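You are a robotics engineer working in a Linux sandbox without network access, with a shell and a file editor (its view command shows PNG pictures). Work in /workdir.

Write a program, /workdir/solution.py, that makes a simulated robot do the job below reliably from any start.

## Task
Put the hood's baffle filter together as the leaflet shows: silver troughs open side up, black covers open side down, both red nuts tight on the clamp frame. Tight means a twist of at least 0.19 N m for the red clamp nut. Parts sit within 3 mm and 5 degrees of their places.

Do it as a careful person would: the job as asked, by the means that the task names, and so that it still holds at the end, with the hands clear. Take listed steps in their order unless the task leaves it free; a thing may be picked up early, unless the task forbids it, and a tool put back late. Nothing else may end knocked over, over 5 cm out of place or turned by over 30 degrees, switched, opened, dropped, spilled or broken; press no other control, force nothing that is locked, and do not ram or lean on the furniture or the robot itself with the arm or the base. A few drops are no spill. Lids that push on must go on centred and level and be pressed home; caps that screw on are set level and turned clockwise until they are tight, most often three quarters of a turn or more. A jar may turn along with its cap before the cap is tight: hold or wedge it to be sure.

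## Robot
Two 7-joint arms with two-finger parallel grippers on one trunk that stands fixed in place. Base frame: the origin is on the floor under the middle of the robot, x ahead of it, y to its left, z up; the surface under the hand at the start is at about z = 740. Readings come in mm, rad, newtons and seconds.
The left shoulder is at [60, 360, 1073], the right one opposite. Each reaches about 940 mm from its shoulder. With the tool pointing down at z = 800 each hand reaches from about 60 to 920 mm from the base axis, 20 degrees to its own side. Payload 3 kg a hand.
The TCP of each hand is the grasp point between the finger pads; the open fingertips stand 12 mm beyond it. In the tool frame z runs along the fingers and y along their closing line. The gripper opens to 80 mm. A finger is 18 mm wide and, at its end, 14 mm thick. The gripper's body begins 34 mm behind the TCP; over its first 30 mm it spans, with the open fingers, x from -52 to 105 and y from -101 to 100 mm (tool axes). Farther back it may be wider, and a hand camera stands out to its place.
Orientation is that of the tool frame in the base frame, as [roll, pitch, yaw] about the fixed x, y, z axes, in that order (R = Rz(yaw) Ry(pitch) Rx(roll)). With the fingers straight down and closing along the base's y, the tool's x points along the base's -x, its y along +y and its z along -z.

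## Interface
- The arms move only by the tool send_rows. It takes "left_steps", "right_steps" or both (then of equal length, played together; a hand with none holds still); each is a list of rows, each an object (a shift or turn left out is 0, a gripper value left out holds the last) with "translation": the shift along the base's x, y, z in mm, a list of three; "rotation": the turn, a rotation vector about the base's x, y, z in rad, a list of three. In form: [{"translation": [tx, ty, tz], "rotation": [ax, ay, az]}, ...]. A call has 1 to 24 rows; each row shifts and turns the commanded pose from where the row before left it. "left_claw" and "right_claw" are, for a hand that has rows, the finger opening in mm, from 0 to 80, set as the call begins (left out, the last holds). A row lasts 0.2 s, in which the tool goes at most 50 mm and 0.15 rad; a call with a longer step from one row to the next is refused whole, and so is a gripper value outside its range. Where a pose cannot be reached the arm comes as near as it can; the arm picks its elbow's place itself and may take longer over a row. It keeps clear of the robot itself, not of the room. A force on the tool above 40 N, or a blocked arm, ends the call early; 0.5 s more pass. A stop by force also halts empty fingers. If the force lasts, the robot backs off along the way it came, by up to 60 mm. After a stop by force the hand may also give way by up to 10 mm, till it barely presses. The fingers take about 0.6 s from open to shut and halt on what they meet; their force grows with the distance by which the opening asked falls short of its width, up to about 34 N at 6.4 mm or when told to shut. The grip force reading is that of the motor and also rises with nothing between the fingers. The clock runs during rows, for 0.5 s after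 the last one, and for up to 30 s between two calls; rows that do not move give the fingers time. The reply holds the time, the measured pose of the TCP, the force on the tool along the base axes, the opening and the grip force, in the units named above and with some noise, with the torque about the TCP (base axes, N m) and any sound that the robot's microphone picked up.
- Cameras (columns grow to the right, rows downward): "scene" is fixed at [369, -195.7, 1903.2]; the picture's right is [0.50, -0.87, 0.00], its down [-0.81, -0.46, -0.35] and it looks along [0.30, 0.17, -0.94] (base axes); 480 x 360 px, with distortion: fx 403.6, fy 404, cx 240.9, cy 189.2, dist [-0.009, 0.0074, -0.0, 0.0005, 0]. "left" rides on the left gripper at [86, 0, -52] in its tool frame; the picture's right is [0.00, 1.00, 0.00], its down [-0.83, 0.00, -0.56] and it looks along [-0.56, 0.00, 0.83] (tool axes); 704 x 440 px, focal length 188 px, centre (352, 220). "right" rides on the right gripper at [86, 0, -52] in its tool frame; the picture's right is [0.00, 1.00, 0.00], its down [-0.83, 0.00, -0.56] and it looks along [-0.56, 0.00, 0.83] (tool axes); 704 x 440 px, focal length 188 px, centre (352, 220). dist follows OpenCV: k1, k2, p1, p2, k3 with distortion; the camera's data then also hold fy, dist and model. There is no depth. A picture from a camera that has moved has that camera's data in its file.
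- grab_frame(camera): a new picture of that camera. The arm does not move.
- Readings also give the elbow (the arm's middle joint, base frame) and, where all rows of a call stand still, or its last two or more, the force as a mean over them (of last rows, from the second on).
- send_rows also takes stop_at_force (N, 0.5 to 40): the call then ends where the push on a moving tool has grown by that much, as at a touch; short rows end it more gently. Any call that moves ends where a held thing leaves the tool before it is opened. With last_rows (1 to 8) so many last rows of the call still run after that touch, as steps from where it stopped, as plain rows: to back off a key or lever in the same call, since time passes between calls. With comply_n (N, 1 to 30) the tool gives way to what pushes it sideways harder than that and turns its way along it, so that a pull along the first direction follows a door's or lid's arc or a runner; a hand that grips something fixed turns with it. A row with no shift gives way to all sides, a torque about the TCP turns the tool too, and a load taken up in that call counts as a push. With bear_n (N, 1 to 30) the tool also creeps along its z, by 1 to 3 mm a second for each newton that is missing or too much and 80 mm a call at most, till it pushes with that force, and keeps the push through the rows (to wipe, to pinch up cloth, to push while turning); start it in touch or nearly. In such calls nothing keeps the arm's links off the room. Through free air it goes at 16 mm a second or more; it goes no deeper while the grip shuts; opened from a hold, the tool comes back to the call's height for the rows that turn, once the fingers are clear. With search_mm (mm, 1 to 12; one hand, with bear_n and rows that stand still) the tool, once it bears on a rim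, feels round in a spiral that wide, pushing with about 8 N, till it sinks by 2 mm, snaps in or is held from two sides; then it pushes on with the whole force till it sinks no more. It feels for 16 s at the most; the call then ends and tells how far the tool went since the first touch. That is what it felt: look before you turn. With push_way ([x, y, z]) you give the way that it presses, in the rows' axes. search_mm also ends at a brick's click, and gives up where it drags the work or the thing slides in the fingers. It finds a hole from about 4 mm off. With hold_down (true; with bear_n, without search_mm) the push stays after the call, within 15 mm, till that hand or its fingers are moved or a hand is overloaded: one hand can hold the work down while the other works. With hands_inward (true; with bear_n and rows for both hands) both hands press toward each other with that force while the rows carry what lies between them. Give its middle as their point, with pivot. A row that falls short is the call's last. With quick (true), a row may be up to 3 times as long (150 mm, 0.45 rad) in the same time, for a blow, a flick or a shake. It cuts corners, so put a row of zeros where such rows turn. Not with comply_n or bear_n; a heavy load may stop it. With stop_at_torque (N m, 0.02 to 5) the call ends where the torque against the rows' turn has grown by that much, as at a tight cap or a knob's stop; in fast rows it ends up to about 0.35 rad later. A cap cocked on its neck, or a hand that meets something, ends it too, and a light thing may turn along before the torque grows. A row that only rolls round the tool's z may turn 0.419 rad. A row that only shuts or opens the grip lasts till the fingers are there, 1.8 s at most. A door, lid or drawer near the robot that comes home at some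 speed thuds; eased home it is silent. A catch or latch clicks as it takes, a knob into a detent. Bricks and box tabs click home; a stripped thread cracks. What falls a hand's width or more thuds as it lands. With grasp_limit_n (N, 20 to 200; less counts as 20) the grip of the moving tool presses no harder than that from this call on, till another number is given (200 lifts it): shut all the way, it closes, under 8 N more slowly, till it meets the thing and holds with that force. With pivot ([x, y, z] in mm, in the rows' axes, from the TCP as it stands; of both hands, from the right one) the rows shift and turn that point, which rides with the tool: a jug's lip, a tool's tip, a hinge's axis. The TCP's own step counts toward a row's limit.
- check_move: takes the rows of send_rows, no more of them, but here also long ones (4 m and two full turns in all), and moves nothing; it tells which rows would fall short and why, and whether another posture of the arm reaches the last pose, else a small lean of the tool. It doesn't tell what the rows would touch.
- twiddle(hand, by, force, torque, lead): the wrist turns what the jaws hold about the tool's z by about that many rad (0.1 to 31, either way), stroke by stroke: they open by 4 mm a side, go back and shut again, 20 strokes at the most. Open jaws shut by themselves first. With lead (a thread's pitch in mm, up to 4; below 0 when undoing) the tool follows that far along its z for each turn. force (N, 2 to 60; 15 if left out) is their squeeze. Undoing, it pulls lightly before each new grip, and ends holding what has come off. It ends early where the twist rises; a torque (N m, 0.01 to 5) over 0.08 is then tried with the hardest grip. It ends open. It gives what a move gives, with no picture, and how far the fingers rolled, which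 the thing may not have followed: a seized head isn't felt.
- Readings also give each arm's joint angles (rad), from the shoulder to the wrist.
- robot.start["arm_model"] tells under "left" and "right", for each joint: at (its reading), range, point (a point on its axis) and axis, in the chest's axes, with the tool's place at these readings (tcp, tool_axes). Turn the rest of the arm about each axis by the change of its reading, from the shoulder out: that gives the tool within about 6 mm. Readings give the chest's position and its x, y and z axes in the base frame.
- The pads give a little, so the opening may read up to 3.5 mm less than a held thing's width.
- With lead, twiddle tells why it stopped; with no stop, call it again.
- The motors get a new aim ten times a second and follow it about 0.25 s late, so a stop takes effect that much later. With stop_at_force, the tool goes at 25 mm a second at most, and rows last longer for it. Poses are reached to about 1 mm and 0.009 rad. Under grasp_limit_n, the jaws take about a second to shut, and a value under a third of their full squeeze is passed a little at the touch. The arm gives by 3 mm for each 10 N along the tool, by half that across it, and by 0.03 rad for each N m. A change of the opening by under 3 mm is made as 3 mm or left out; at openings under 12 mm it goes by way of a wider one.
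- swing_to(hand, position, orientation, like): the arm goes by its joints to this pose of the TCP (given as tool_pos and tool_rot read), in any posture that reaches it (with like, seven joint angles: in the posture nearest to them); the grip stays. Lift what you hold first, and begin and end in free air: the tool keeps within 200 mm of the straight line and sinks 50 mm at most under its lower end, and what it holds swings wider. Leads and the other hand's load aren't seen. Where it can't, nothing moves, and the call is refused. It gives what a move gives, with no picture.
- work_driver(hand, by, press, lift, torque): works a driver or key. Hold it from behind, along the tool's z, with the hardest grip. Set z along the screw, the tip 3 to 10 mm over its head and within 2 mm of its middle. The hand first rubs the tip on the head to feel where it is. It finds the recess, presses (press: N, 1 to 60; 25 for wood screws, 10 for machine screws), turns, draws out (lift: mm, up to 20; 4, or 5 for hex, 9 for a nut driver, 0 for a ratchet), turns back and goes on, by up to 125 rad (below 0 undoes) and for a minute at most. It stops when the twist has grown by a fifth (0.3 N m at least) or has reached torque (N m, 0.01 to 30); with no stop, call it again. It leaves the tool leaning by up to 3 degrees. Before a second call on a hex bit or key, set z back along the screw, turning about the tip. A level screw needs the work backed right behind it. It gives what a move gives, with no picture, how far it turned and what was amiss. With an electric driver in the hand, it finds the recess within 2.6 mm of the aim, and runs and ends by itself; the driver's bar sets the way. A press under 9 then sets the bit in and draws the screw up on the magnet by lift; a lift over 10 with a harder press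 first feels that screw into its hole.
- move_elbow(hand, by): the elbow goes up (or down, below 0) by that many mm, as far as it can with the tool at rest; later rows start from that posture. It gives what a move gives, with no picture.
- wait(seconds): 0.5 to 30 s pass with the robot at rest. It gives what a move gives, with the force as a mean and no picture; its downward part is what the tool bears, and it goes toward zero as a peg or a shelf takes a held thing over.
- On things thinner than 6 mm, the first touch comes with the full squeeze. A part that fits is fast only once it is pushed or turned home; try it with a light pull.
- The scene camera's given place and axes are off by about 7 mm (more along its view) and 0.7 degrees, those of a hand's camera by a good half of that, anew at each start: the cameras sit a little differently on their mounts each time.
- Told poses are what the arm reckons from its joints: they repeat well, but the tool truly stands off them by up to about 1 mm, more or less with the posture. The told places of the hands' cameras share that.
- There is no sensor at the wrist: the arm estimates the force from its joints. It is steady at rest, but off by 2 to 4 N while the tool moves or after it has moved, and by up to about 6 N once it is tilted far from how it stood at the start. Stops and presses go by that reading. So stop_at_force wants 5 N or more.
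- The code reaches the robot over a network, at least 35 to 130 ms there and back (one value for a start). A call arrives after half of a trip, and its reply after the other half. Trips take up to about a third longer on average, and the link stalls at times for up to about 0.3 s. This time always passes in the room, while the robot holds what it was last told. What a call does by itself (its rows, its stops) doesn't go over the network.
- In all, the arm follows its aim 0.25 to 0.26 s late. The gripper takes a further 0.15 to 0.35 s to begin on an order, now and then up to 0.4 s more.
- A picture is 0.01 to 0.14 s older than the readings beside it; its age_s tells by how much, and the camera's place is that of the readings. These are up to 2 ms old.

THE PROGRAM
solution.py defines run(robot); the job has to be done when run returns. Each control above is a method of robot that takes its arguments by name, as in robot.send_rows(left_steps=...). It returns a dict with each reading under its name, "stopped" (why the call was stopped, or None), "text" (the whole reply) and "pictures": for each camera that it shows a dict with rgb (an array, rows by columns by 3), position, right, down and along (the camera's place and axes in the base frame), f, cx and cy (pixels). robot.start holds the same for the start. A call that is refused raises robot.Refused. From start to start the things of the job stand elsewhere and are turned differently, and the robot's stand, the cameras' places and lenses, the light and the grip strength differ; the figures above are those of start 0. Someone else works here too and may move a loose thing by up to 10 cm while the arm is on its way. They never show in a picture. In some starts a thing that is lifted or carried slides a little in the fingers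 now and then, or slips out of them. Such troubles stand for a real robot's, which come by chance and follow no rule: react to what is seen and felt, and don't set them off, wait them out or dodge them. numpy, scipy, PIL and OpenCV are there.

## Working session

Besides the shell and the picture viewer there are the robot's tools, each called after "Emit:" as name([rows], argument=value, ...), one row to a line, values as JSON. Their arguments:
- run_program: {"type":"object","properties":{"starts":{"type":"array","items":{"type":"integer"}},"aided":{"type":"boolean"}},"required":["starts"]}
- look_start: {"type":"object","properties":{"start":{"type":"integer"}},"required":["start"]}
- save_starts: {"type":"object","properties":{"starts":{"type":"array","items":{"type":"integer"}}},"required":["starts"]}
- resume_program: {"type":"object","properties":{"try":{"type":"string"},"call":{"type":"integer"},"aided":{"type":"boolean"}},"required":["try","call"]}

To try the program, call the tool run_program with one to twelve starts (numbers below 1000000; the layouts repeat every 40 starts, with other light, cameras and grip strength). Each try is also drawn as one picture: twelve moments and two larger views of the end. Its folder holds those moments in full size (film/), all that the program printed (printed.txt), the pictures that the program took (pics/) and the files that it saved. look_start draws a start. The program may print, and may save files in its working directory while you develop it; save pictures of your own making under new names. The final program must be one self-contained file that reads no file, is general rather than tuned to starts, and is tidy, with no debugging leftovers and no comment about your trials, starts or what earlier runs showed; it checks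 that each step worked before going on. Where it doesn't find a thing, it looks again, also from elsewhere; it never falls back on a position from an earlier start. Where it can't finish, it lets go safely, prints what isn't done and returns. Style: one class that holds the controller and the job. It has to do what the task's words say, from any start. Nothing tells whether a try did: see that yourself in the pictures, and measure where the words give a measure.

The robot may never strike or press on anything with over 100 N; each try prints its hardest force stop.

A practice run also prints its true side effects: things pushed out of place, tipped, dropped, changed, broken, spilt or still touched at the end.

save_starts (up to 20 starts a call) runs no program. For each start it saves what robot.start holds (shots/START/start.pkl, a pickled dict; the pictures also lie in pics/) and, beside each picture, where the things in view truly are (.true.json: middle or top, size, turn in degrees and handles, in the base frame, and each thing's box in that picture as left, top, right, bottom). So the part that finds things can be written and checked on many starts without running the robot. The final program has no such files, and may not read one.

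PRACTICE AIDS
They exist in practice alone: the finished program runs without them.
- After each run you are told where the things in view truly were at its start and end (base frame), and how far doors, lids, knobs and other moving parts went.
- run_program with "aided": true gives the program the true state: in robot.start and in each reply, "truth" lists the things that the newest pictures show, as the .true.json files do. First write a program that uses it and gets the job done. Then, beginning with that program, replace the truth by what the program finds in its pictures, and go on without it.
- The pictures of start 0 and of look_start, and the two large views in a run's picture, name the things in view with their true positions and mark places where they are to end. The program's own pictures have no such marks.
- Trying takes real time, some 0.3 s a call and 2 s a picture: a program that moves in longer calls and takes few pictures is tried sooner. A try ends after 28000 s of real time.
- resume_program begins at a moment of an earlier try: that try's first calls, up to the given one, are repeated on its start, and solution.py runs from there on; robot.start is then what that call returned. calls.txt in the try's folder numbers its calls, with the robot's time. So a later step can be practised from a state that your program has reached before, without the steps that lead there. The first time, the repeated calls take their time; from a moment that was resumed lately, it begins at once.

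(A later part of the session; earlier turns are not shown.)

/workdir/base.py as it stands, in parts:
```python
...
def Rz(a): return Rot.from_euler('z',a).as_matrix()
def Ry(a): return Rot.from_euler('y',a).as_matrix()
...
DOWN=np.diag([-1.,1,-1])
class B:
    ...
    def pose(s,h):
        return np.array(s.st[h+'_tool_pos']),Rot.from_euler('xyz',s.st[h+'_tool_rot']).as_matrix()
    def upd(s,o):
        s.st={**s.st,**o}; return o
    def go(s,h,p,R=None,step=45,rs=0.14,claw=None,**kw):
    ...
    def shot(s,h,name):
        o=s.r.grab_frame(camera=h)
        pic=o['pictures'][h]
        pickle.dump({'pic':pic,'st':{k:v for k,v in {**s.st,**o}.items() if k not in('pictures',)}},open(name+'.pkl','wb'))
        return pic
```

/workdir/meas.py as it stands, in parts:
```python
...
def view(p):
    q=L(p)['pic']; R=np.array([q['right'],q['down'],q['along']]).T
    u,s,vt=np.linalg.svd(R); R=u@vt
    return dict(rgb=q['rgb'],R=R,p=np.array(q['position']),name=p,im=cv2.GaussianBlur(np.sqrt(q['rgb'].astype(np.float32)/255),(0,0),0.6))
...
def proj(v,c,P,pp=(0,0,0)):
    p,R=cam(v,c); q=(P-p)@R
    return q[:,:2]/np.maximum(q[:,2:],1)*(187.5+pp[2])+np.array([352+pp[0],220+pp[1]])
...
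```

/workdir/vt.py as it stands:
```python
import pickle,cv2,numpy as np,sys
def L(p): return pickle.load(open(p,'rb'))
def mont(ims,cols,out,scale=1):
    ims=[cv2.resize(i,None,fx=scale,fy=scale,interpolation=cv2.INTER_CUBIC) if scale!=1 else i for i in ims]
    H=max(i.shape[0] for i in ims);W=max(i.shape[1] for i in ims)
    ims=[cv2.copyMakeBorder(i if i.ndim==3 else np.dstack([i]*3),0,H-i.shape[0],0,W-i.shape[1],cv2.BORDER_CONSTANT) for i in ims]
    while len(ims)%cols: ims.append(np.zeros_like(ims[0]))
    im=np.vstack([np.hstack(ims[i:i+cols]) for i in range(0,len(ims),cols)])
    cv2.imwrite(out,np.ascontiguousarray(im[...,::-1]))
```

View /workdir/v/a.png

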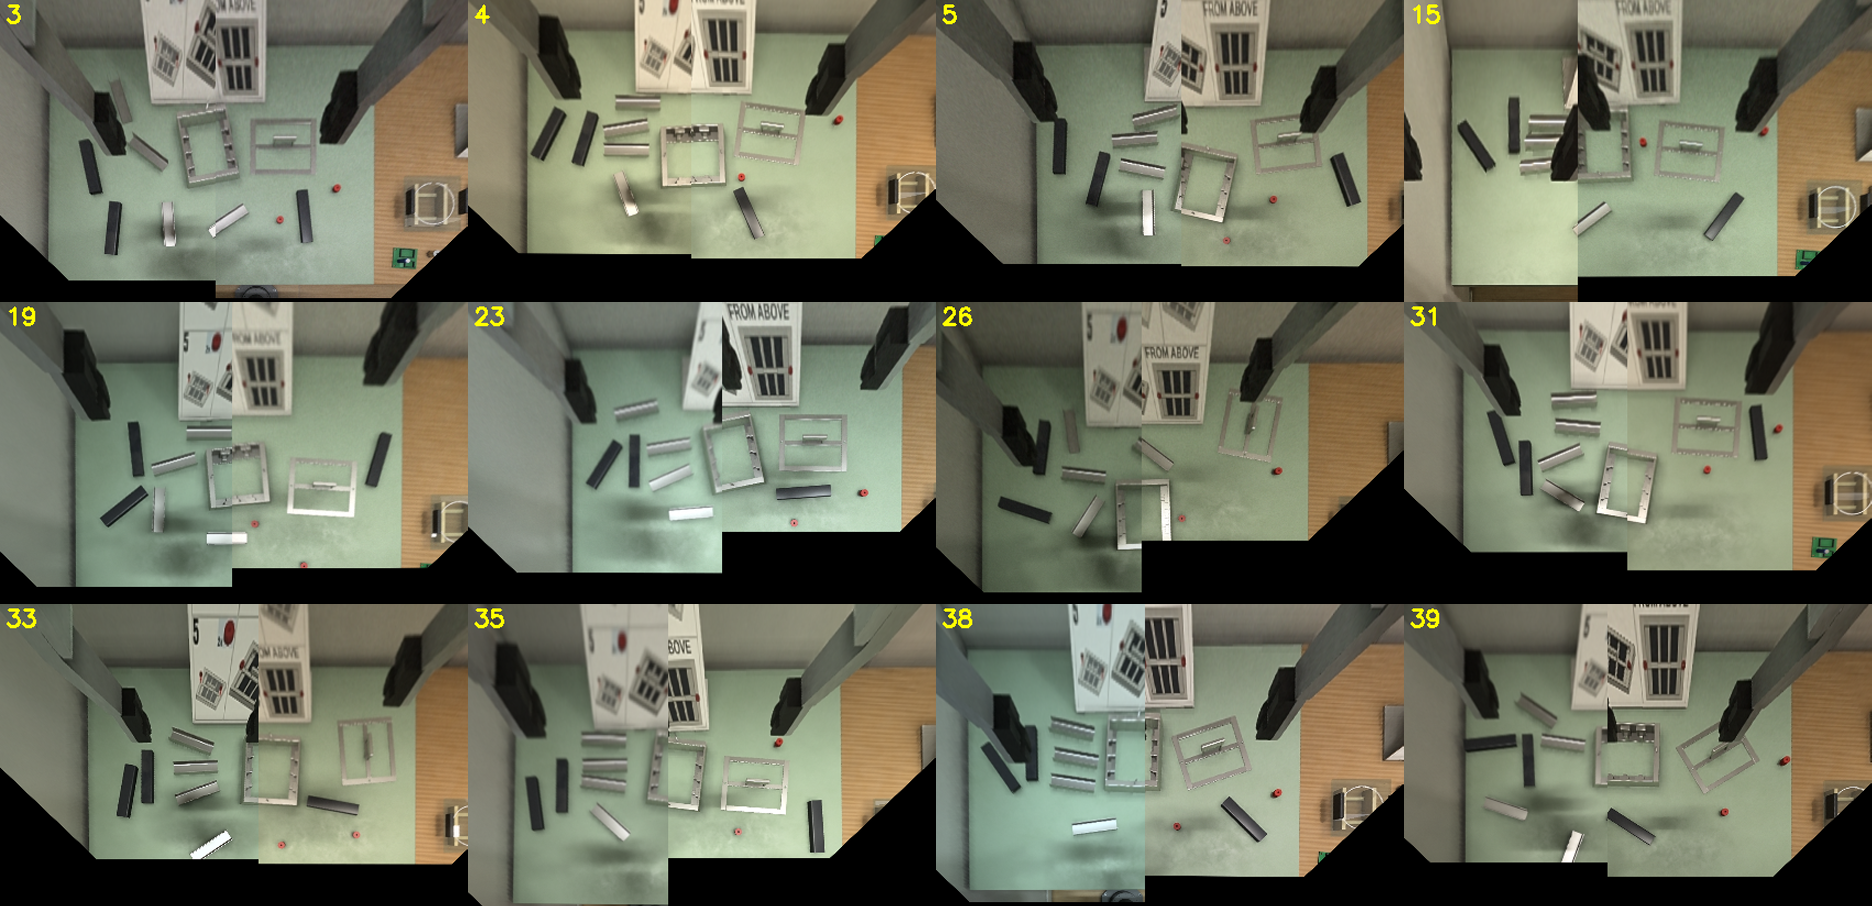

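```bash
cd /workdir; cat base.py > solution.py; cat >> solution.py <<'E'
def run(robot):
    b=B(robot)
    b.go('left',[450,450,1050],DOWN)
    b.go('right',[500,-100,1000],DOWN)
    b.go('right',[380,-100,900],Ry(0.5)@DOWN)
    for w in (80,60,40,20,0):
        b.go('right',b.pose('right')[0],claw=w); b.upd(b.r.wait(seconds=1)); b.shot('right','g%d'%w); print(b.st['right_opening'],b.st['right_grip_force'])
    b.go('right',[500,-100,1000],DOWN,claw=20)
    # look at right fingers with left camera
    b.go('right',[550,0,950],Rz(1.57)@Rz(-1.57)@DOWN)
    b.go('left',[550,260,950],Rz(-1.57)@DOWN)
    b.go('left',[550,200,930],Rz(-1.57)@Ry(-0.5)@DOWN)
    b.shot('left','s1')
    b.go('left',[550,300,930],Rz(-1.57)@Ry(-0.5)@DOWN)
    b.go('right',[550,0,950],Rz(1.57)@DOWN)
    b.go('left',[550,130,900],Rz(-1.57)@Ry(-0.8)@DOWN)
    b.shot('left','s2')
    b.go('left',[550,350,1000],Rz(-1.57)@DOWN)
    b.go('left',[450,450,1050],DOWN)
    # command persistence test
    b.go('right',[600,-100,900],DOWN)
    p0=b.pose('right')[0]
    for i in range(4):
        b.upd(b.r.wait(seconds=0.5)); print('wait',b.st['right_tool_pos'],b.st['right_tool_rot'],b.st['right_contact_force'])
    for i in range(3):
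        b.upd(b.r.send_rows(right_steps=[{}])); print('zero',b.st['right_tool_pos'],b.st['right_tool_rot'])
    for d in ([.3,0,0],)*5+([0,.3,0],)*5+([0,0,.3],)*5+([-1,0,0],)*3+([40,0,0],[-40,0,0],[0,40,0],[0,-40,0],[0,0,40],[0,0,-40]):
        b.upd(b.r.send_rows(right_steps=[{'translation':d}])); a=b.st['right_tool_pos']; b.upd(b.r.wait(seconds=0.5)); print(d,a,b.st['right_tool_pos'],b.st['right_tool_rot'],b.st['right_contact_force'])
    for d in ([0,0,.003],)*4+([0,.003,0],)*4:
        b.upd(b.r.send_rows(right_steps=[{'rotation':d}])); print(d,b.st['right_tool_pos'],b.st['right_tool_rot'])
    o=b.r.check_move(right_steps=[{'translation':[400,0,0]}]); print(o)
    o=b.r.check_move(right_steps=[{'translation':[40,0,0]}]); print(o)
    # drag the frame
    F=np.array([686,39,740.]); RF=Rz(np.radians(-6))
    g=F+RF@np.array([0,-111,0])+RF@np.array([-50,0,0])
    b.go('right',g+[0,0,100],RF@DOWN,claw=36)
    b.go('right',g+[0,0,22],RF@DOWN)
    b.go('right',g+[0,0,22],RF@DOWN,claw=0); b.upd(b.r.wait(seconds=1)); print(b.st['text'])
    for i in range(4):
        b.go('right',g+[-20*(i+1),-10*(i+1),22],RF@DOWN,step=5);print(b.st['right_contact_force'],b.st['right_wrist_torque'])
    b.go('right',b.pose('right')[0],claw=36); b.upd(b.r.wait(seconds=1))
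    b.go('right',b.pose('right')[0]+[0,0,150])
E
```

```text
(no output)
```

Emit:
run_program(starts=[0], aided=true)

```text
start 0: the program ran to its end; ended at 122 s after 106 calls; force stops 0; side effects: none; picture: runs/006_start0/film.png
truly, at the start (base frame, mm): filter frame middle [686.0, 39.0, 760.0], turned 84.0 degrees; silver trough middle [508.0, 270.0, 747.0], turned 36.0 degrees; silver trough middle [485.0, 55.0, 747.0], turned 36.0 degrees; silver trough middle [660.0, 270.0, 747.0], turned 22.0 degrees; silver trough middle [790.0, 275.0, 747.0], turned 1.0 degrees; black cover middle [753.0, 438.0, 747.0], turned -87.0 degrees; black cover middle [777.0, 518.0, 747.0], turned 78.0 degrees; black cover middle [438.0, -274.0, 747.0], turned 150.0 degrees; clamp frame middle [734.0, -244.0, 756.0], turned -90.0 degrees; red clamp nut middle [541.0, -271.0, 747.0], turned -146.0 degrees; red clamp nut middle [715.0, -474.0, 747.0], turned 133.0 degrees
truly, at the end (base frame, mm): filter frame middle [607.0, -1.0, 760.0], turned 84.0 degrees; silver trough middle [508.0, 270.0, 747.0], turned 36.0 degrees; silver trough middle [459.0, 52.0, 747.0], turned 19.0 degrees; silver trough middle [660.0, 270.0, 747.0], turned 22.0 degrees; silver trough middle [790.0, 275.0, 747.0], turned 1.0 degrees; black cover middle [753.0, 438.0, 747.0], turned -87.0 degrees; black cover middle [777.0, 518.0, 747.0], turned 78.0 degrees; black cover middle [438.0, -274.0, 747.0], turned 150.0 degrees; clamp frame middle [733.0, -250.0, 756.0], turned -89.0 degrees; red clamp nut middle [541.0, -271.0, 747.0], turned -146.0 degrees; red clamp nut middle [715.0, -474.0, 747.0], turned 133.0 degrees; baffle filter leaflet middle [950.0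, 36.0, 873.0], turned -90.0 degrees
0, 14.0], 'yaw': 78.0, 'tilt': 0, 'foot_top_z': [740.0, 754.0]}, {'name': 'black cover', 'centre': [438.0, -274.0, 747.0], 'size': [40.0, 186.0, 14.0], 'yaw': 150.0, 'tilt': 0, 'foot_top_z': [740.0, 754.0]}, {'name': 'clamp frame', 'centre': [734.0, -244.0, 756.0], 'size': [240.0, 200.0, 32.0], 'yaw': -90.0, 'tilt': 0, 'foot_top_z': [740.0, 772.0]}, {'name': 'red clamp nut', 'centre': [541.0, -271.0, 747.0], 'size': [26.0, 26.0, 15.0], 'yaw': -146.0, 'tilt': 0, 'foot_top_z': [740.0, 755.0]}, {'name': 'red clamp nut', 'centre': [715.0, -474.0, 747.0], 'size': [26.0, 26.0, 15.0], 'yaw': 133.0, 'tilt': 0, 'foot_top_z': [740.0, 755.0]}, {'name': 'baffle filter leaflet', 'centre': [950.0, 36.0, 873.0], 'size': [420.0, 193.0, 265.0], 'yaw': -90.0, 'tilt': 0, 'foot_top_z': [740.0, 1005.0]}], 'pictures': {}}
right go [624.7 -66.2 840. ] err [ 0.2 -0.2 -0.2] [-0.0056  0.0006  0.0021] t 105.4
right go [624.7 -66.2 762. ] err [0.  0.8 1. ] [-0.0007 -0.0029  0.0001] t 106.5
right go [624.7 -66.2 762. ] err [-0.5 -0.7 -1.2] [-0.0018 -0.0018  0.0021] t 107.8
clock: 109.5
left_tool_pos: [449.1, 449.2, 1049.8]
left_tool_rot: [-3.14, -0.005, 3.136]
left_contact_force: [0.2, -0.7, 0.9]
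left_mean force: [0.14, -0.79, 1.02]
left_wrist_torque: [0.11, -0.05, 0.02]
left_opening: 80.0
left_grip_force: 0.1
left_joint angles: [-0.195, -0.426, -0.028, 2.566, -0.014, 1.007, -0.218]
left_elbow: [5.2, 351.9, 1394.9]
right_tool_pos: [624.2, -66.4, 760.8]
right_tool_rot: [3.142, 0.003, 3.039]
right_contact_force: [-0.5, 1.7, -0.7]
right_mean force: [-1.56, 1.18, -0.15]
right_wrist_torque: [-0.14, 0.31, 0.11]
right_opening: 18.2
right_grip_force: 33.6
right_joint angles: [0.37, 0.747, 0.11, 1.84, -0.147, 0.559, 0.679]
right_elbow: [312.9, -251.9, 1249.1]
chest position: [0.0, -0.0, 1073.0]
chest axes: [[1.0, 0.0, 0.0], [0.0, 1.0, 0.0], [0.0, 0.0, 1.0]]
right go [604.7 -76.2 762. ] err [ 0.2 -1.  -1.3] [ 0.0007  0.0029 -0.0039] t 111.1
[1.1, -0.6, 0.4] [-0.11, 0.25, 0.04]
right go [584.7 -86.2 762. ] err [0.  0.3 0.9] [-0.0034  0.0024 -0.0059] t 113.5
[0.5, 0.2, -4.4] [-0.14, 0.14, -0.12]
right go [564.7 -96.2 762. ] err [ 0.1 -0.   0.7] [ 0.0016 -0.0002  0.0031] t 115.9
[0.9, 0.8, -4.9] [-0.26, 0.33, 0.04]
right go [ 544.7 -106.2  762. ] err [ 0.4 -0.1  0.2] [ 0.0054 -0.0026  0.0051] t 117.5
[1.8, 2.1, -3.7] [-0.2, 0.44, 0.1]
right go [ 545.1 -106.3  762.2] err [0. 0. 0.] [ 0.     0.    -0.008] t 118.8
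right go [ 545.  -106.3  912. ] err [-0.6 -0.3 -0.2] [-0.0002 -0.002   0.    ] t 121.9
```

```bash
cd /workdir; d=$(ls -d runs/* | tail -1); cat $d/printed.txt | grep -v '^left_\|^chest'
```

```text
left go [ 450.  450. 1050.] err [-0.5  0.3 -0.7] [-0.0036  0.     -0.0006] t 1.4
right go [ 500. -100. 1000.] err [0.  0.  0.5] [-0.0036 -0.002   0.0004] t 2.9
right go [ 380. -100.  900.] err [-0.2  0.3  0.1] [ 0.0067  0.003  -0.0001] t 4.3
right go [379.8 -99.7 900.1] err [ 0.2 -0.2  0. ] [-0.     0.    -0.002] t 5.2
80.0 0.0
right go [380.1 -99.9 900.1] err [0. 0. 0.] [0. 0. 0.] t 8.0
60.0 0.0
right go [380.1 -99.9 900.1] err [0. 0. 0.] [0. 0. 0.] t 11.1
40.0 0.1
right go [380.1 -99.9 900.1] err [0.  0.1 0. ] [0. 0. 0.] t 14.2
20.0 0.1
right go [380.1 -99.9 900.1] err [0. 0. 0.] [0. 0. 0.] t 17.4
0.0 26.0
right go [ 500. -100. 1000.] err [0.8 0.2 0.4] [-0.0056  0.002  -0.0036] t 20.6
right go [550.   0. 950.] err [-1.3 -0.2  0.1] [-0.0056  0.001  -0.0036] t 21.9
left go [550. 260. 950.] err [-0.6 -0.1  0.5] [-0.002  -0.0016 -0.0056] t 24.9
left go [550. 200. 930.] err [1.1 0.2 1. ] [ 0.003  -0.0014  0.0052] t 26.4
left go [550. 300. 930.] err [-0.9  0.7 -0.6] [-0.003   0.0031  0.0007] t 28.0
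right go [550.   0. 950.] err [ 0.1 -0.3 -0.1] [0.004  0.0016 0.0076] t 31.0
left go [550. 130. 900.] err [-0.3 -0.3 -0.2] [ 0.004  -0.0011  0.0005] t 32.5
left go [ 550.  350. 1000.] err [0.3 0.1 0. ] [-0.007   0.0036  0.0024] t 34.5
left go [ 450.  450. 1050.] err [-0.9 -1.   0. ] [-0.0016  0.003  -0.0004] t 37.7
right go [ 600. -100.  900.] err [0.  0.2 1. ] [ 0.0016  0.006  -0.0016] t 40.8
wait [599.9, -99.8, 901.2] [-3.141, -0.005, -3.14] [0.0, 1.7, 1.0]
wait [599.9, -99.8, 901.1] [-3.141, -0.005, -3.14] [-0.1, 1.7, 1.0]
wait [599.9, -99.8, 901.1] [-3.141, -0.005, -3.14] [0.0, 1.7, 1.1]
wait [599.9, -99.8, 901.1] [-3.141, -0.005, -3.14] [-0.1, 1.8, 1.1]
zero [599.9, -99.8, 901.1] [-3.141, -0.005, -3.14]
zero [599.9, -99.8, 901.1] [-3.141, -0.005, -3.14]
zero [599.9, -99.8, 901.1] [-3.141, -0.005, -3.14]
[0.3, 0, 0] [599.9, -99.8, 901.1] [599.9, -99.8, 901.1] [-3.141, -0.005, -3.14] [-0.1, 1.7, 1.1]
[0.3, 0, 0] [599.9, -99.8, 901.1] [599.9, -99.8, 901.1] [-3.141, -0.005, -3.14] [-0.1, 1.7, 1.1]
[0.3, 0, 0] [599.9, -99.8, 901.1] [599.9, -99.8, 901.1] [-3.141, -0.005, -3.14] [0.0, 1.6, 1.1]
[0.3, 0, 0] [600.9, -99.3, 901.0] [600.8, -99.4, 900.8] [-3.141, -0.005, -3.14] [-0.3, 1.4, 0.9]
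[0.3, 0, 0] [600.8, -99.4, 900.9] [600.8, -99.4, 900.8] [-3.141, -0.005, -3.14] [-0.3, 1.4, 0.9]
[0, 0.3, 0] [600.8, -99.4, 900.8] [600.8, -99.4, 900.8] [-3.141, -0.005, -3.14] [-0.2, 1.5, 0.9]
[0, 0.3, 0] [600.8, -99.4, 900.8] [600.8, -99.4, 900.8] [-3.141, -0.005, -3.14] [-0.2, 1.4, 0.8]
[0, 0.3, 0] [600.8, -99.4, 900.8] [600.8, -99.4, 900.8] [-3.141, -0.005, -3.14] [-0.2, 1.4, 0.9]
[0, 0.3, 0] [600.8, -99.4, 900.8] [600.8, -99.4, 900.8] [-3.141, -0.005, -3.14] [-0.2, 1.4, 0.8]
[0, 0.3, 0] [600.8, -98.3, 900.1] [600.9, -98.3, 900.1] [-3.141, -0.005, -3.14] [0.1, 1.0, 1.8]
[0, 0, 0.3] [600.7, -98.1, 901.3] [600.7, -98.1, 901.2] [-3.141, -0.005, -3.14] [0.7, 1.6, 0.7]
[0, 0, 0.3] [600.7, -98.1, 901.2] [600.7, -98.1, 901.2] [-3.141, -0.005, -3.14] [0.7, 1.5, 0.6]
[0, 0, 0.3] [600.7, -98.1, 901.2] [600.7, -98.1, 901.2] [-3.141, -0.005, -3.14] [0.8, 1.5, 0.6]
[0, 0, 0.3] [600.7, -98.1, 901.2] [600.7, -98.1, 901.2] [-3.141, -0.005, -3.14] [0.8, 1.5, 0.7]
[0, 0, 0.3] [600.9, -98.3, 902.2] [600.9, -98.3, 902.1] [-3.141, -0.005, -3.14] [0.3, 2.0, 0.7]
[-1, 0, 0] [599.9, -98.6, 901.9] [600.0, -98.6, 902.0] [-3.141, -0.005, -3.14] [0.7, 2.5, 0.6]
[-1, 0, 0] [598.4, -98.4, 902.0] [598.5, -98.4, 902.1] [-3.141, -0.005, -3.14] [0.2, 1.8, 0.7]
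[-1, 0, 0] [598.5, -98.4, 902.1] [598.5, -98.4, 902.1] [-3.141, -0.005, -3.14] [0.2, 1.8, 0.7]
[40, 0, 0] [638.1, -98.3, 901.5] [637.8, -98.2, 901.7] [3.141, -0.005, -3.14] [-1.9, -0.1, -0.2]
[-40, 0, 0] [597.9, -98.5, 901.7] [597.9, -98.7, 901.9] [3.141, -0.005, -3.14] [-0.8, 1.2, 1.0]
[0, 40, 0] [598.8, -58.8, 902.6] [598.0, -58.2, 902.0] [3.141, -0.005, -3.14] [-1.9, -0.5, -0.2]
[0, -40, 0] [597.4, -98.2, 902.0] [597.6, -98.3, 902.1] [3.141, -0.005, -3.138] [-0.6, 0.9, -0.1]
[0, 0, 40] [597.9, -98.7, 942.4] [597.6, -98.4, 942.3] [3.141, -0.005, -3.14] [0.6, 0.5, -1.4]
[0, 0, -40] [597.9, -97.7, 902.3] [597.9, -98.3, 902.3] [3.141, -0.005, -3.138] [0.1, 0.0, 0.8]
[0, 0, 0.003] [597.9, -98.3, 902.3] [3.141, -0.005, -3.138]
[0, 0, 0.003] [597.9, -98.3, 902.3] [3.141, -0.005, -3.138]
[0, 0, 0.003] [597.9, -98.3, 902.3] [3.142, -0.005, -3.129]
[0, 0, 0.003] [597.9, -98.3, 902.3] [3.142, -0.005, -3.129]
[0, 0.003, 0] [597.9, -98.3, 902.3] [3.142, -0.005, -3.129]
[0, 0.003, 0] [597.9, -98.3, 902.3] [3.142, -0.005, -3.129]
[0, 0.003, 0] [598.0, -98.2, 902.3] [-3.138, -0.014, -3.129]
[0, 0.003, 0] [598.1, -98.4, 902.3] [3.136, -0.018, -3.129]
{'stopped': None, 'text': 'right hand would fall short: row 1 (row 1: the arm is stretched; short by 179.0 mm and 0.0 rad; no clear posture reaches the last pose from here)', 'right hand would fall short': 'row 1 (row 1: the arm is stretched; short by 179.0 mm and 0.0 rad; no clear posture reaches the last pose from here)', 'truth': [{'name': 'filter frame', 'centre': [686.0, 39.0, 760.0], 'size': [240.0, 200.0, 40.0], 'yaw': 84.0, 'tilt': 0, 'foot_top_z': [740.0, 780.0]}, {'name': 'silver trough', 'centre': [508.0, 270.0, 747.0], 'size': [40.0, 160.0, 14.0], 'yaw': 36.0, 'tilt': 0, 'foot_top_z': [740.0, 754.0]}, {'name': 'silver trough',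 'centre': [485.0, 55.0, 747.0], 'size': [40.0, 160.0, 14.0], 'yaw': 36.0, 'tilt': 0, 'foot_top_z': [740.0, 754.0]}, {'name': 'silver trough', 'centre': [660.0, 270.0, 747.0], 'size': [40.0, 160.0, 14.0], 'yaw': 22.0, 'tilt': 0, 'foot_top_z': [740.0, 754.0]}, {'name': 'silver trough', 'centre': [790.0, 275.0, 747.0], 'size': [40.0, 160.0, 14.0], 'yaw': 1.0, 'tilt': 0, 'foot_top_z': [740.0, 754.0]}, {'name': 'black cover', 'centre': [753.0, 438.0, 747.0], 'size': [40.0, 186.0, 14.0], 'yaw': -87.0, 'tilt': 0, 'foot_top_z': [740.0, 754.0]}, {'name': 'black cover', 'centre': [777.0, 518.0, 747.0], 'size': [40.0, 186.0, 14.0], 'yaw': 78.0, 'tilt': 0, 'foot_top_z': [740.0, 754.0]}, {'name': 'black cover', 'centre': [438.0, -274.0, 747.0], 'size': [40.0, 186.0, 14.0], 'yaw': 150.0, 'tilt': 0, 'foot_top_z': [740.0, 754.0]}, {'name': 'clamp frame', 'centre': [734.0, -244.0, 756.0], 'size': [240.0, 200.0, 32.0], 'yaw': -90.0, 'tilt': 0, 'foot_top_z': [740.0, 772.0]}, {'name': 'red clamp nut', 'centre': [541.0, -271.0, 747.0], 'size': [26.0, 26.0, 15.0], 'yaw': -146.0, 'tilt': 0, 'foot_top_z': [740.0, 755.0]}, {'name': 'red clamp nut', 'centre': [715.0, -474.0, 747.0], 'size': [26.0, 26.0, 15.0], 'yaw': 133.0, 'tilt': 0, 'foot_top_z': [740.0, 755.0]}, {'name': 'baffle filter leaflet', 'centre': [950.0, 36.0, 873.0], 'size': [420.0, 193.0, 265.0], 'yaw': -90.0, 'tilt': 0, 'foot_top_z': [740.0, 1005.0]}], 'pictures': {}}
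{'stopped': None, 'text': 'every row is in reach', 'every row is in reach': '', 'truth': [{'name': 'filter frame', 'centre': [686.0, 39.0, 760.0], 'size': [240.0, 200.0, 40.0], 'yaw': 84.0, 'tilt': 0, 'foot_top_z': [740.0, 780.0]}, {'name': 'silver trough', 'centre': [508.0, 270.0, 747.0], 'size': [40.0, 160.0, 14.0], 'yaw': 36.0, 'tilt': 0, 'foot_top_z': [740.0, 754.0]}, {'name': 'silver trough', 'centre': [485.0, 55.0, 747.0], 'size': [40.0, 160.0, 14.0], 'yaw': 36.0, 'tilt': 0, 'foot_top_z': [740.0, 754.0]}, {'name': 'silver trough', 'centre': [660.0, 270.0, 747.0], 'size': [40.0, 160.0, 14.0], 'yaw': 22.0, 'tilt': 0, 'foot_top_z': [740.0, 754.0]}, {'name': 'silver trough', 'centre': [790.0, 275.0, 747.0], 'size': [40.0, 160.0, 14.0], 'yaw': 1.0, 'tilt': 0, 'foot_top_z': [740.0, 754.0]}, {'name': 'black cover', 'centre': [753.0, 438.0, 747.0], 'size': [40.0, 186.0, 14.0], 'yaw': -87.0, 'tilt': 0, 'foot_top_z': [740.0, 754.0]}, {'name': 'black cover', 'centre': [777.0, 518.0, 747.0], 'size': [40.0, 186.0, 14.0], 'yaw': 78.0, 'tilt': 0, 'foot_top_z': [740.0, 754.0]}, {'name': 'black cover', 'centre': [438.0, -274.0, 747.0], 'size': [40.0, 186.0, 14.0], 'yaw': 150.0, 'tilt': 0, 'foot_top_z': [740.0, 754.0]}, {'name': 'clamp frame', 'centre': [734.0, -244.0, 756.0], 'size': [240.0, 200.0, 32.0], 'yaw': -90.0, 'tilt': 0, 'foot_top_z': [740.0, 772.0]}, {'name': 'red clamp nut', 'centre': [541.0, -271.0, 747.0], 'size': [26.0, 26.0, 15.0], 'yaw': -146.0, 'tilt': 0, 'foot_top_z': [740.0, 755.0]}, {'name': 'red clamp nut', 'centre': [715.0, -474.0, 747.0], 'size': [26.0, 26.0, 15.0], 'yaw': 133.0, 'tilt': 0, 'foot_top_z': [740.0, 755.0]}, {'name': 'baffle filter leaflet', 'centre': [950.0, 36.0, 873.0], 'size': [420.0, 193.0, 265.0], 'yaw': -90.0, 'tilt': 0, 'foot_top_z': [740.0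, 1005.0]}], 'pictures': {}}
right go [624.7 -66.2 840. ] err [ 0.2 -0.2 -0.2] [-0.0056  0.0006  0.0021] t 105.4
right go [624.7 -66.2 762. ] err [0.  0.8 1. ] [-0.0007 -0.0029  0.0001] t 106.5
right go [624.7 -66.2 762. ] err [-0.5 -0.7 -1.2] [-0.0018 -0.0018  0.0021] t 107.8
clock: 109.5
right_tool_pos: [624.2, -66.4, 760.8]
right_tool_rot: [3.142, 0.003, 3.039]
right_contact_force: [-0.5, 1.7, -0.7]
right_mean force: [-1.56, 1.18, -0.15]
right_wrist_torque: [-0.14, 0.31, 0.11]
right_opening: 18.2
right_grip_force: 33.6
right_joint angles: [0.37, 0.747, 0.11, 1.84, -0.147, 0.559, 0.679]
right_elbow: [312.9, -251.9, 1249.1]
right go [604.7 -76.2 762. ] err [ 0.2 -1.  -1.3] [ 0.0007  0.0029 -0.0039] t 111.1
[1.1, -0.6, 0.4] [-0.11, 0.25, 0.04]
right go [584.7 -86.2 762. ] err [0.  0.3 0.9] [-0.0034  0.0024 -0.0059] t 113.5
[0.5, 0.2, -4.4] [-0.14, 0.14, -0.12]
right go [564.7 -96.2 762. ] err [ 0.1 -0.   0.7] [ 0.0016 -0.0002  0.0031] t 115.9
[0.9, 0.8, -4.9] [-0.26, 0.33, 0.04]
right go [ 544.7 -106.2  762. ] err [ 0.4 -0.1  0.2] [ 0.0054 -0.0026  0.0051] t 117.5
[1.8, 2.1, -3.7] [-0.2, 0.44, 0.1]
right go [ 545.1 -106.3  762.2] err [0. 0. 0.] [ 0.     0.    -0.008] t 118.8
right go [ 545.  -106.3  912. ] err [-0.6 -0.3 -0.2] [-0.0002 -0.002   0.    ] t 121.9
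```

```bash
cd /workdir; python3 -c "
from vt import *
P=lambda n:L(f'runs/006_start0/{n}.pkl')['pic']['rgb'][::-1,::-1]
g=lambda a:(255*(a/255.)**0.6).astype(np.uint8)
a=[cv2.resize(g(P(n)[20:170,110:600]),None,fx=2,fy=2,interpolation=cv2.INTER_CUBIC) for n in ('g80','g40','g0')]
b=[cv2.resize(g(P(n)[0:225,230:475]),None,fx=2,fy=2,interpolation=cv2.INTER_CUBIC) for n in ('s1','s2')]
cv2.imwrite('v/a.png',np.hstack([np.vstack(a),np.vstack(b)])[...,::-1])
"
```

```text
(no output)
```

View /workdir/v/a.png

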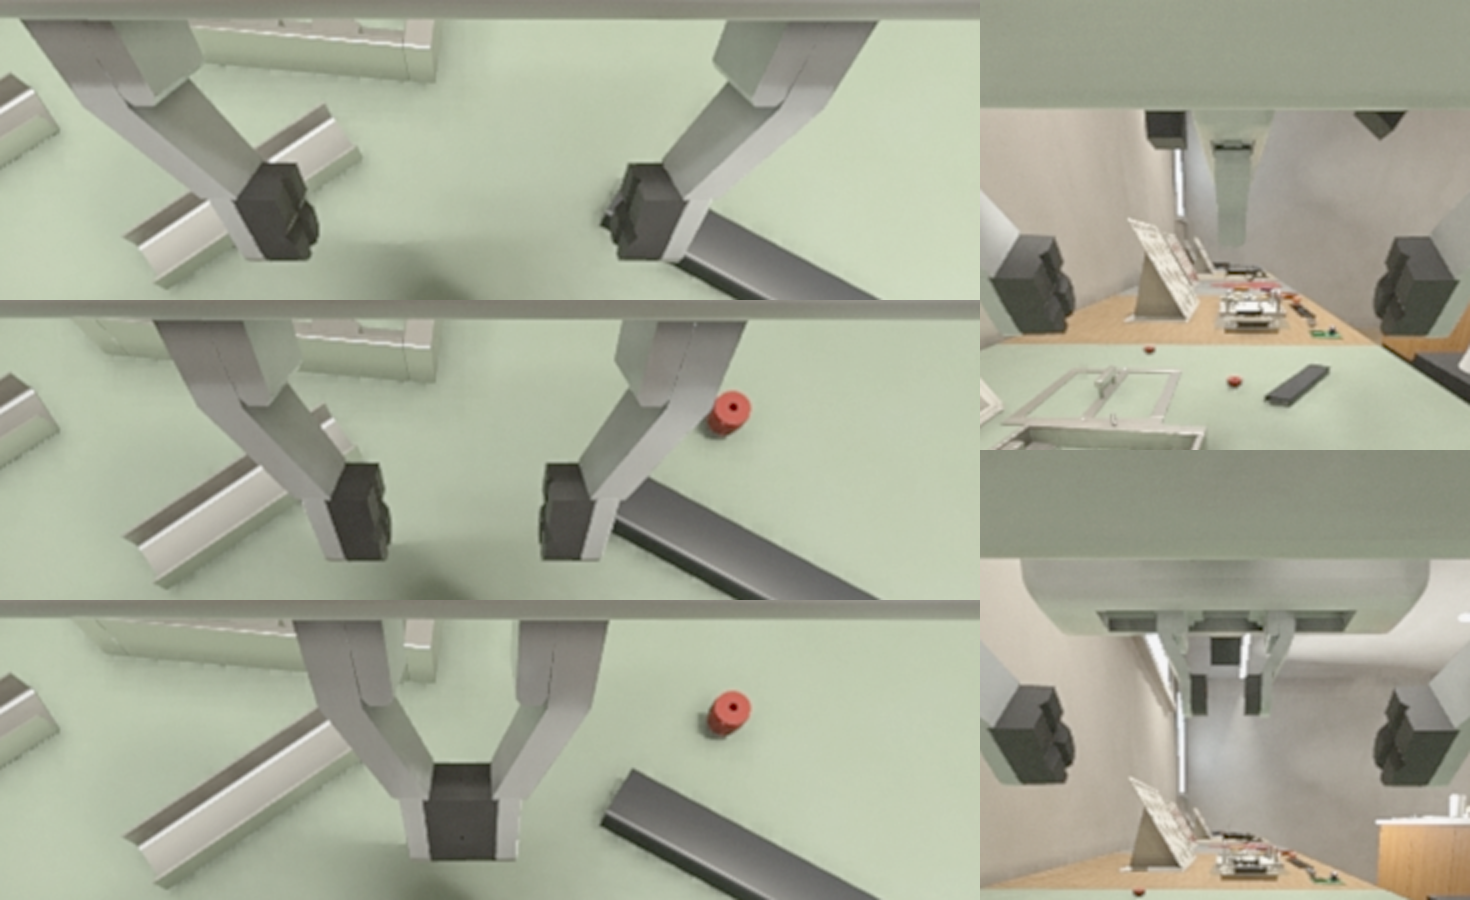

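```bash
cd /workdir; cat > m2.py <<'E'
from meas import *
c=np.array([-4.55,-5.36,-.05,-.1,-.56,.04]); pp=(0,-.68,.67)
def rect(v,o,yaw,z,half=12,res=.08):
    a=np.arange(-half,half,res); X,Y=np.meshgrid(a,-a)
    P=np.c_[X.ravel(),Y.ravel(),np.zeros(X.size)]@Rz(yaw).T+[o[0],o[1],740+z]
    u=proj(v,c,P,pp).astype(np.float32).reshape(*X.shape,2)
    im=cv2.remap(v['rgb'],u[...,0],u[...,1],cv2.INTER_CUBIC); im=(255*(im/255.)**.7).astype(np.uint8)
    m=len(a)//2
    for r in (3,4,5) if half==12 else (3,12,13): cv2.circle(im,(m,m),int(r/res),(0,0,255),1)
    return im
ims=[]
F=np.array([685.5,38.7]); y=np.radians(84.18); e=np.array([np.cos(y),np.sin(y)])
for n,s in(('004_start0/fr4',-1),('005_start0/f8',-1),('004_start0/fr3',-1)):
    v=view(f'runs/{n}.pkl')
    ims+=[rect(v,F+s*111*e,y,40),rect(v,F+s*111*e,y,24.5)]
K=np.array([733.6,-244.3]); y=-np.pi/2; e=np.array([np.cos(y),np.sin(y)])
for n,s in(('004_start0/cl2',1),('005_start0/f9',-1),('004_start0/fr3',-1)):
    v=view(f'runs/{n}.pkl'); ims+=[rect(v,K+s*111*e,y,2)]
for n in ('004_start0/nut1','005_start0/n1','005_start0/k2'):
    v=view(f'runs/{n}.pkl'); ims+=[rect(v,(541,-271),0,15,24,.16)]
mont(ims,6,'v/a.png')
E
python3 m2.py
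```

```text
(no output)
```

View /workdir/v/a.png

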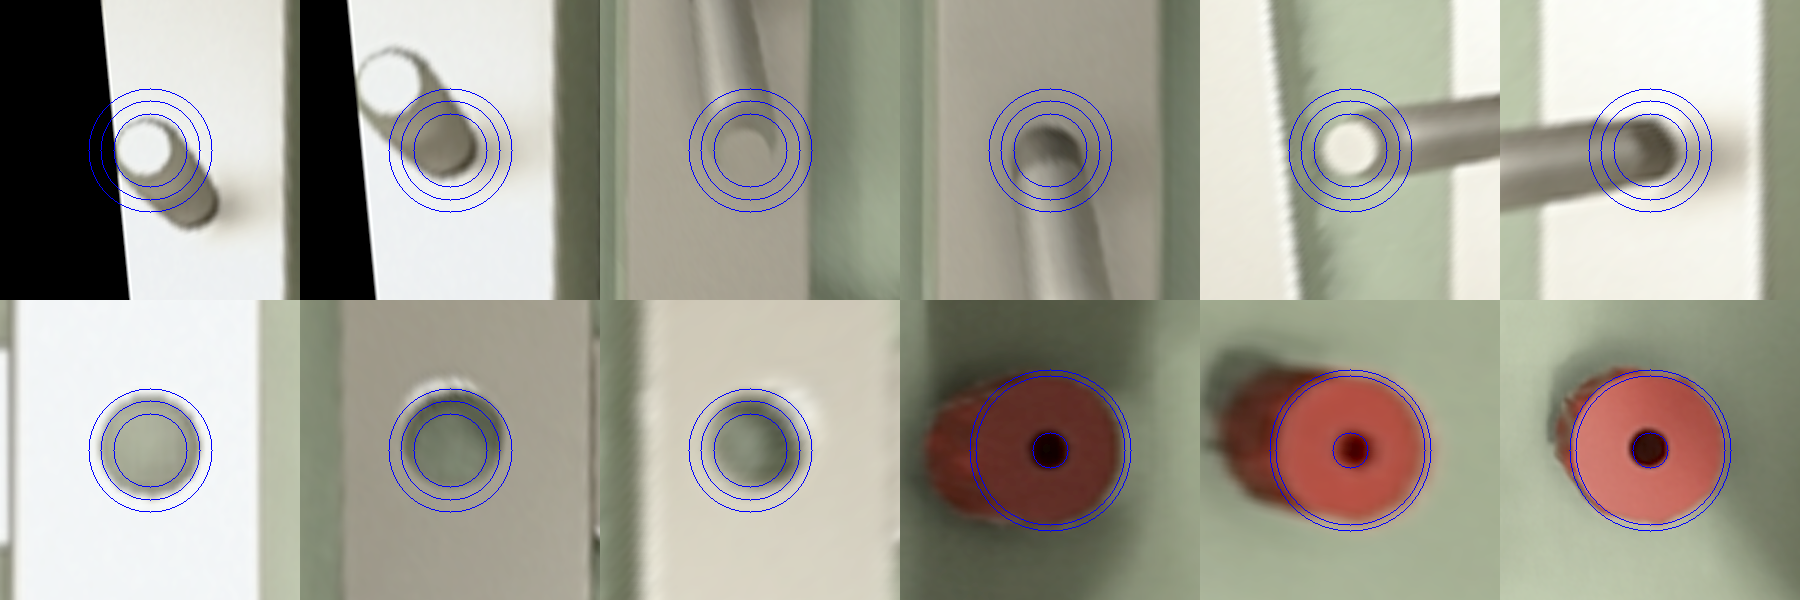

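```bash
cd /workdir; cat > base.py <<'E'
import numpy as np, cv2, pickle, json
from scipy.spatial.transform import Rotation as Rot
def Rz(a): return Rot.from_euler('z',a).as_matrix()
def Ry(a): return Rot.from_euler('y',a).as_matrix()
def Rx(a): return Rot.from_euler('x',a).as_matrix()
DOWN=np.diag([-1.,1,-1])
class B:
    def __init__(s,robot):
        s.r=robot; s.st=robot.start; s.n=0
    def pose(s,h):
        return np.array(s.st[h+'_tool_pos']),Rot.from_euler('xyz',s.st[h+'_tool_rot']).as_matrix()
    def upd(s,o):
        s.st={**s.st,**o}; return o
    def go(s,h,p,R=None,step=45,rs=0.14,claw=None,**kw):
        p0,R0=s.pose(h)
        if R is None: R=R0
        p=np.array(p,float); rv=Rot.from_matrix(R@R0.T).as_rotvec()
        D=np.linalg.norm(p-p0); A=np.linalg.norm(rv)
        last=min(1,4/max(D,1e-6),0.03/max(A,1e-6))
        fr=[1.]
        if last<.6:
            n=max(1,int(np.ceil(max(D/step,A/rs)*(1-last)))); fr=[(1-last)/n]*n+[last]
        rows=[{'translation':((p-p0)*f).tolist(),'rotation':(rv*f).tolist()} for f in fr]
        for i in range(0,len(rows),24):
            a={h+'_steps':rows[i:i+24],**kw}
            if claw is not None: a[h+'_claw']=claw
            o=s.upd(s.r.send_rows(**a))
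            if o['stopped']: print('stopped',o['stopped']); break
        p1,R1=s.pose(h)
        print(h,'go',p.round(1),'err',(p1-p).round(1),(1000*Rot.from_matrix(R1@R.T).as_rotvec()).round(),'F',s.st[h+'_contact_force'],s.st[h+'_opening'],s.st[h+'_grip_force'],'t',s.st['clock'])
        s.extra(o)
        return o
    def extra(s,o):
        for l in o['text'].split('\n'):
            if not l.startswith(('left_','right_','chest','clock','right joints','left joints')): print('   >',l)
    def grip(s,h,w,**kw):
        o=s.upd(s.r.send_rows(**{h+'_steps':[{}],h+'_claw':w},**kw)); s.extra(o)
        print('grip',w,s.st[h+'_opening'],s.st[h+'_grip_force'],s.st[h+'_tool_pos'],'t',s.st['clock'])
    def shot(s,h,name):
        o=s.r.grab_frame(camera=h)
        pic=o['pictures'][h]
        pickle.dump({'pic':pic,'st':{k:v for k,v in {**s.st,**o}.items() if k not in('pictures',)}},open(name+'.pkl','wb'))
        return pic
E
cat base.py > solution.py; cat >> solution.py <<'E'
def run(robot):
    b=B(robot); h='right'; Z=np.array([0,0,1.]); rad=np.radians
    b.go('left',[450,450,1050],DOWN)
    F=np.array([685.5,38.7,740]); RF=Rz(rad(84.18)); RT=Rz(rad(-5.82))@DOWN
    # trough
    R=Rz(rad(-53.9))@DOWN; g=np.array([485,55.4,758])+19.25*R[:,1]
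    b.go(h,g+40*Z,R,claw=20); b.go(h,g+10*Z,R); b.go(h,g,R); b.shot(h,'t0'); b.grip(h,0); b.shot(h,'t1')
    b.go(h,g+60*Z,R); b.shot(h,'t2')
    t=F+RF@[-61.75,0,21]
    b.go(h,t+50*Z,RT); b.go(h,t+24*Z,RT); b.shot(h,'t3')
    for z in (18,12,6,0.5): b.go(h,t+z*Z,RT)
    b.shot(h,'t4'); b.grip(h,12); b.go(h,t+70*Z,RT); b.grip(h,60); b.shot(h,'t5')
    # cover
    R=Rz(rad(59.8))@DOWN; g=np.array([437.9,-273,758])
    b.go(h,g+70*Z,R,claw=60); b.go(h,g+10*Z,R); b.go(h,g,R); b.grip(h,0)
    b.go(h,g+70*Z,R); b.shot(h,'c2')
    t=F+RF@[-54,0,26.5]
    b.go(h,t+50*Z,RT); b.go(h,t+22*Z,RT); b.shot(h,'c3')
    for z in (17,13,9): b.go(h,t+z*Z,RT)
    b.shot(h,'c4'); b.grip(h,48); b.go(h,t+70*Z,RT); b.grip(h,40); b.shot(h,'c5')
    # clamp
    R=Rz(rad(90))@DOWN; g=np.array([733.6,-244.3,740+27+2])
    b.go(h,g+70*Z,R,claw=40); b.go(h,g+10*Z,R); b.go(h,g,R); b.grip(h,0)
    b.go(h,g+70*Z,R); b.shot(h,'k2')
    t=F+RF@[0,0,24.5+29]; RK=Rz(rad(84.18))@DOWN
    b.go(h,t+45*Z,RK); b.go(h,t+22*Z,RK); b.shot(h,'k3')
    for z in (18,12,6,0): b.go(h,t+z*Z,RK)
    b.shot(h,'k4'); b.grip(h,40); b.go(h,t+70*Z,RK); b.shot(h,'k5')
    # nut
    R=DOWN; g=np.array([541,-271,740+14.])
    b.go(h,g+70*Z,R,claw=50); b.go(h,g+10*Z,R); b.go(h,g,R); b.grip(h,0)
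    b.go(h,g+80*Z,R); b.shot(h,'n2')
    t=F+RF@[-111,0,40+14]
    b.go(h,t+40*Z,RT); b.go(h,t+8*Z,RT); b.go(h,t+4*Z,RT); b.shot(h,'n3')
    o=b.upd(robot.send_rows(right_steps=[{}]*10,bear_n=6)); b.extra(o); print(b.pose(h)[0]-t,b.st['right_contact_force'])
    b.shot(h,'n4')
    for i in range(4):
        o=b.upd(robot.twiddle(hand=h,by=31,force=20,torque=0.25,lead=0.8)); b.extra(o); print(o['stopped'],b.pose(h)[0]-t,b.st['right_tool_rot'],b.st['right_contact_force'],b.st['right_wrist_torque'],b.st['clock'])
        b.shot(h,'n5%d'%i)
        if o['stopped']: break
    b.go(h,t+70*Z); b.shot(h,'n6')
E
```

```text
(no output)
```

Emit:
run_program(starts=[0])

```text
start 0: the program ran to its end; ended at 327 s after 77 calls; force stops 0; side effects: none; picture: runs/007_start0/film.png
truly, at the start (base frame, mm): filter frame middle [686.0, 39.0, 760.0], turned 84.0 degrees; silver trough middle [508.0, 270.0, 747.0], turned 36.0 degrees; silver trough middle [485.0, 55.0, 747.0], turned 36.0 degrees; silver trough middle [660.0, 270.0, 747.0], turned 22.0 degrees; silver trough middle [790.0, 275.0, 747.0], turned 1.0 degrees; black cover middle [753.0, 438.0, 747.0], turned -87.0 degrees; black cover middle [777.0, 518.0, 747.0], turned 78.0 degrees; black cover middle [438.0, -274.0, 747.0], turned 150.0 degrees; clamp frame middle [734.0, -244.0, 756.0], turned -90.0 degrees; red clamp nut middle [541.0, -271.0, 747.0], turned -146.0 degrees; red clamp nut middle [715.0, -474.0, 747.0], turned 133.0 degrees
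truly, at the end (base frame, mm): filter frame middle [684.0, 35.0, 760.0], turned 84.0 degrees; silver trough middle [508.0, 270.0, 747.0], turned 36.0 degrees; silver trough middle [675.0, -45.0, 751.0], turned 84.0 degrees; silver trough middle [660.0, 270.0, 747.0], turned 22.0 degrees; silver trough middle [790.0, 275.0, 747.0], turned 1.0 degrees; black cover middle [753.0, 438.0, 747.0], turned -87.0 degrees; black cover middle [777.0, 518.0, 747.0], turned 78.0 degrees; black cover middle [678.0, -18.0, 758.0], turned 84.0 degrees; clamp frame middle [685.0, 35.0, 781.0], turned -96.0 degrees; red clamp nut middle [672.0, -76.0, 777.0], turned 127.0 degrees; red clamp nut middle [715.0, -474.0, 747.0], turned 133.0 degrees; baffle filter leaflet middle [950.0, 36.0, 873.0], turned -90.0 degrees
.2
right go [ 733.6 -244.3  769. ] err [0.2 0.1 1. ] [ 0.  4. -2.] F [-0.5, 1.1, 1.8] 40.4 0.0 t 45.3
grip 0 11.8 33.3 [734.1, -244.2, 770.2] t 46.6
right go [ 733.6 -244.3  839. ] err [ 0.  -0.1 -0.5] [-3.  1. -2.] F [-0.4, 0.5, -2.8] 11.8 33.7 t 47.8
right go [685.5  38.7 838.5] err [ 0.1  0.1 -0.4] [ 2. -2.  9.] F [0.7, 0.1, -2.1] 11.8 34.9 t 50.4
right go [685.5  38.7 815.5] err [-0.1 -0.1 -0.3] [-1.  6. -9.] F [-1.0, 0.5, -0.5] 11.8 34.3 t 51.5
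right go [685.5  38.7 811.5] err [-0.6 -0.3  0.9] [ 2. -2.  0.] F [-1.1, 1.2, -1.6] 11.8 34.0 t 52.5
right go [685.5  38.7 805.5] err [0.8 0.  2. ] [-4.  4. -2.] F [0.9, 0.7, 3.6] 11.9 33.7 t 53.5
right go [685.5  38.7 799.5] err [0.2 0.1 4. ] [ 0.  2. -1.] F [1.4, -0.7, 10.2] 12.1 33.9 t 54.6
right go [685.5  38.7 793.5] err [1.2 0.7 7.3] [ 4. -6.  0.] F [-1.6, -3.7, 23.2] 12.4 33.4 t 55.7
grip 40 40.0 0.1 [685.7, 39.1, 801.2] t 58.4
right go [685.5  38.7 863.5] err [ -0.8  -0.4 -13.5] [ -1. -14.   0.] F [-1.9, -0.4, -1.1] 40.0 0.0 t 59.6
right go [ 541. -271.  824.] err [0.  0.4 0.4] [-6.  4.  2.] F [-0.3, -0.5, -0.5] 50.0 0.1 t 62.8
right go [ 541. -271.  764.] err [-0.2 -0.5 -0.3] [0. 0. 1.] F [-0.5, 0.4, 0.8] 50.0 0.0 t 64.1
right go [ 541. -271.  754.] err [ 0.5 -0.1 -0.3] [0. 0. 1.] F [-0.6, -0.1, 0.3] 50.0 0.0 t 65.2
grip 0 25.2 34.1 [541.5, -271.0, 753.8] t 66.9
right go [ 541. -271.  834.] err [-0.3  0.4  0.7] [ 0. -2.  1.] F [0.0, -0.2, -1.3] 25.2 33.9 t 68.2
right go [674.2 -71.7 834. ] err [ 0.1 -0.2 -0.5] [ 1. -0. -3.] F [-1.6, -0.9, 0.7] 25.0 32.5 t 70.6
right go [674.2 -71.7 802. ] err [0.3 0.3 0.2] [-2.  0.  4.] F [0.4, -1.6, 1.8] 25.0 32.9 t 71.7
right go [674.2 -71.7 798. ] err [-0.4  0.3 -0.3] [-2.  0. -5.] F [-0.2, -0.6, -0.4] 25.0 32.9 t 72.5
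[ 0.15579626  0.42783639 -4.5       ] [-1.0, -1.8, 5.9]
   > fingers rolled: 17.279
   > strokes: 7
None [-0.74420374 -0.47216361 -1.        ] [3.141, -0.009, 1.454] [-0.2, 0.6, -1.3] [-0.08, 0.01, 0.06] 139.8
   > fingers rolled: 15.708
   > strokes: 6
None [-2.14420374 -1.17216361  0.4       ] [3.138, -0.009, 1.45] [0.3, 0.5, 0.5] [-0.08, 0.03, 0.01] 201.7
   > fingers rolled: 15.708
   > strokes: 6
None [-2.54420374 -2.67216361 -1.6       ] [3.126, -0.005, 1.442] [-0.8, 1.2, 0.3] [-0.17, 0.06, 0.15] 263.1
   > fingers rolled: 15.708
   > strokes: 6
None [-2.54420374 -3.77216361 -2.2       ] [3.142, 0.008, 1.426] [-0.4, 0.6, 0.4] [-0.1, -0.01, 0.06] 325.1
right go [674.2 -71.7 864. ] err [0.1 0.6 0.7] [0. 0. 0.] F [-2.3, 0.1, -1.0] 38.5 0.0 t 326.6
```

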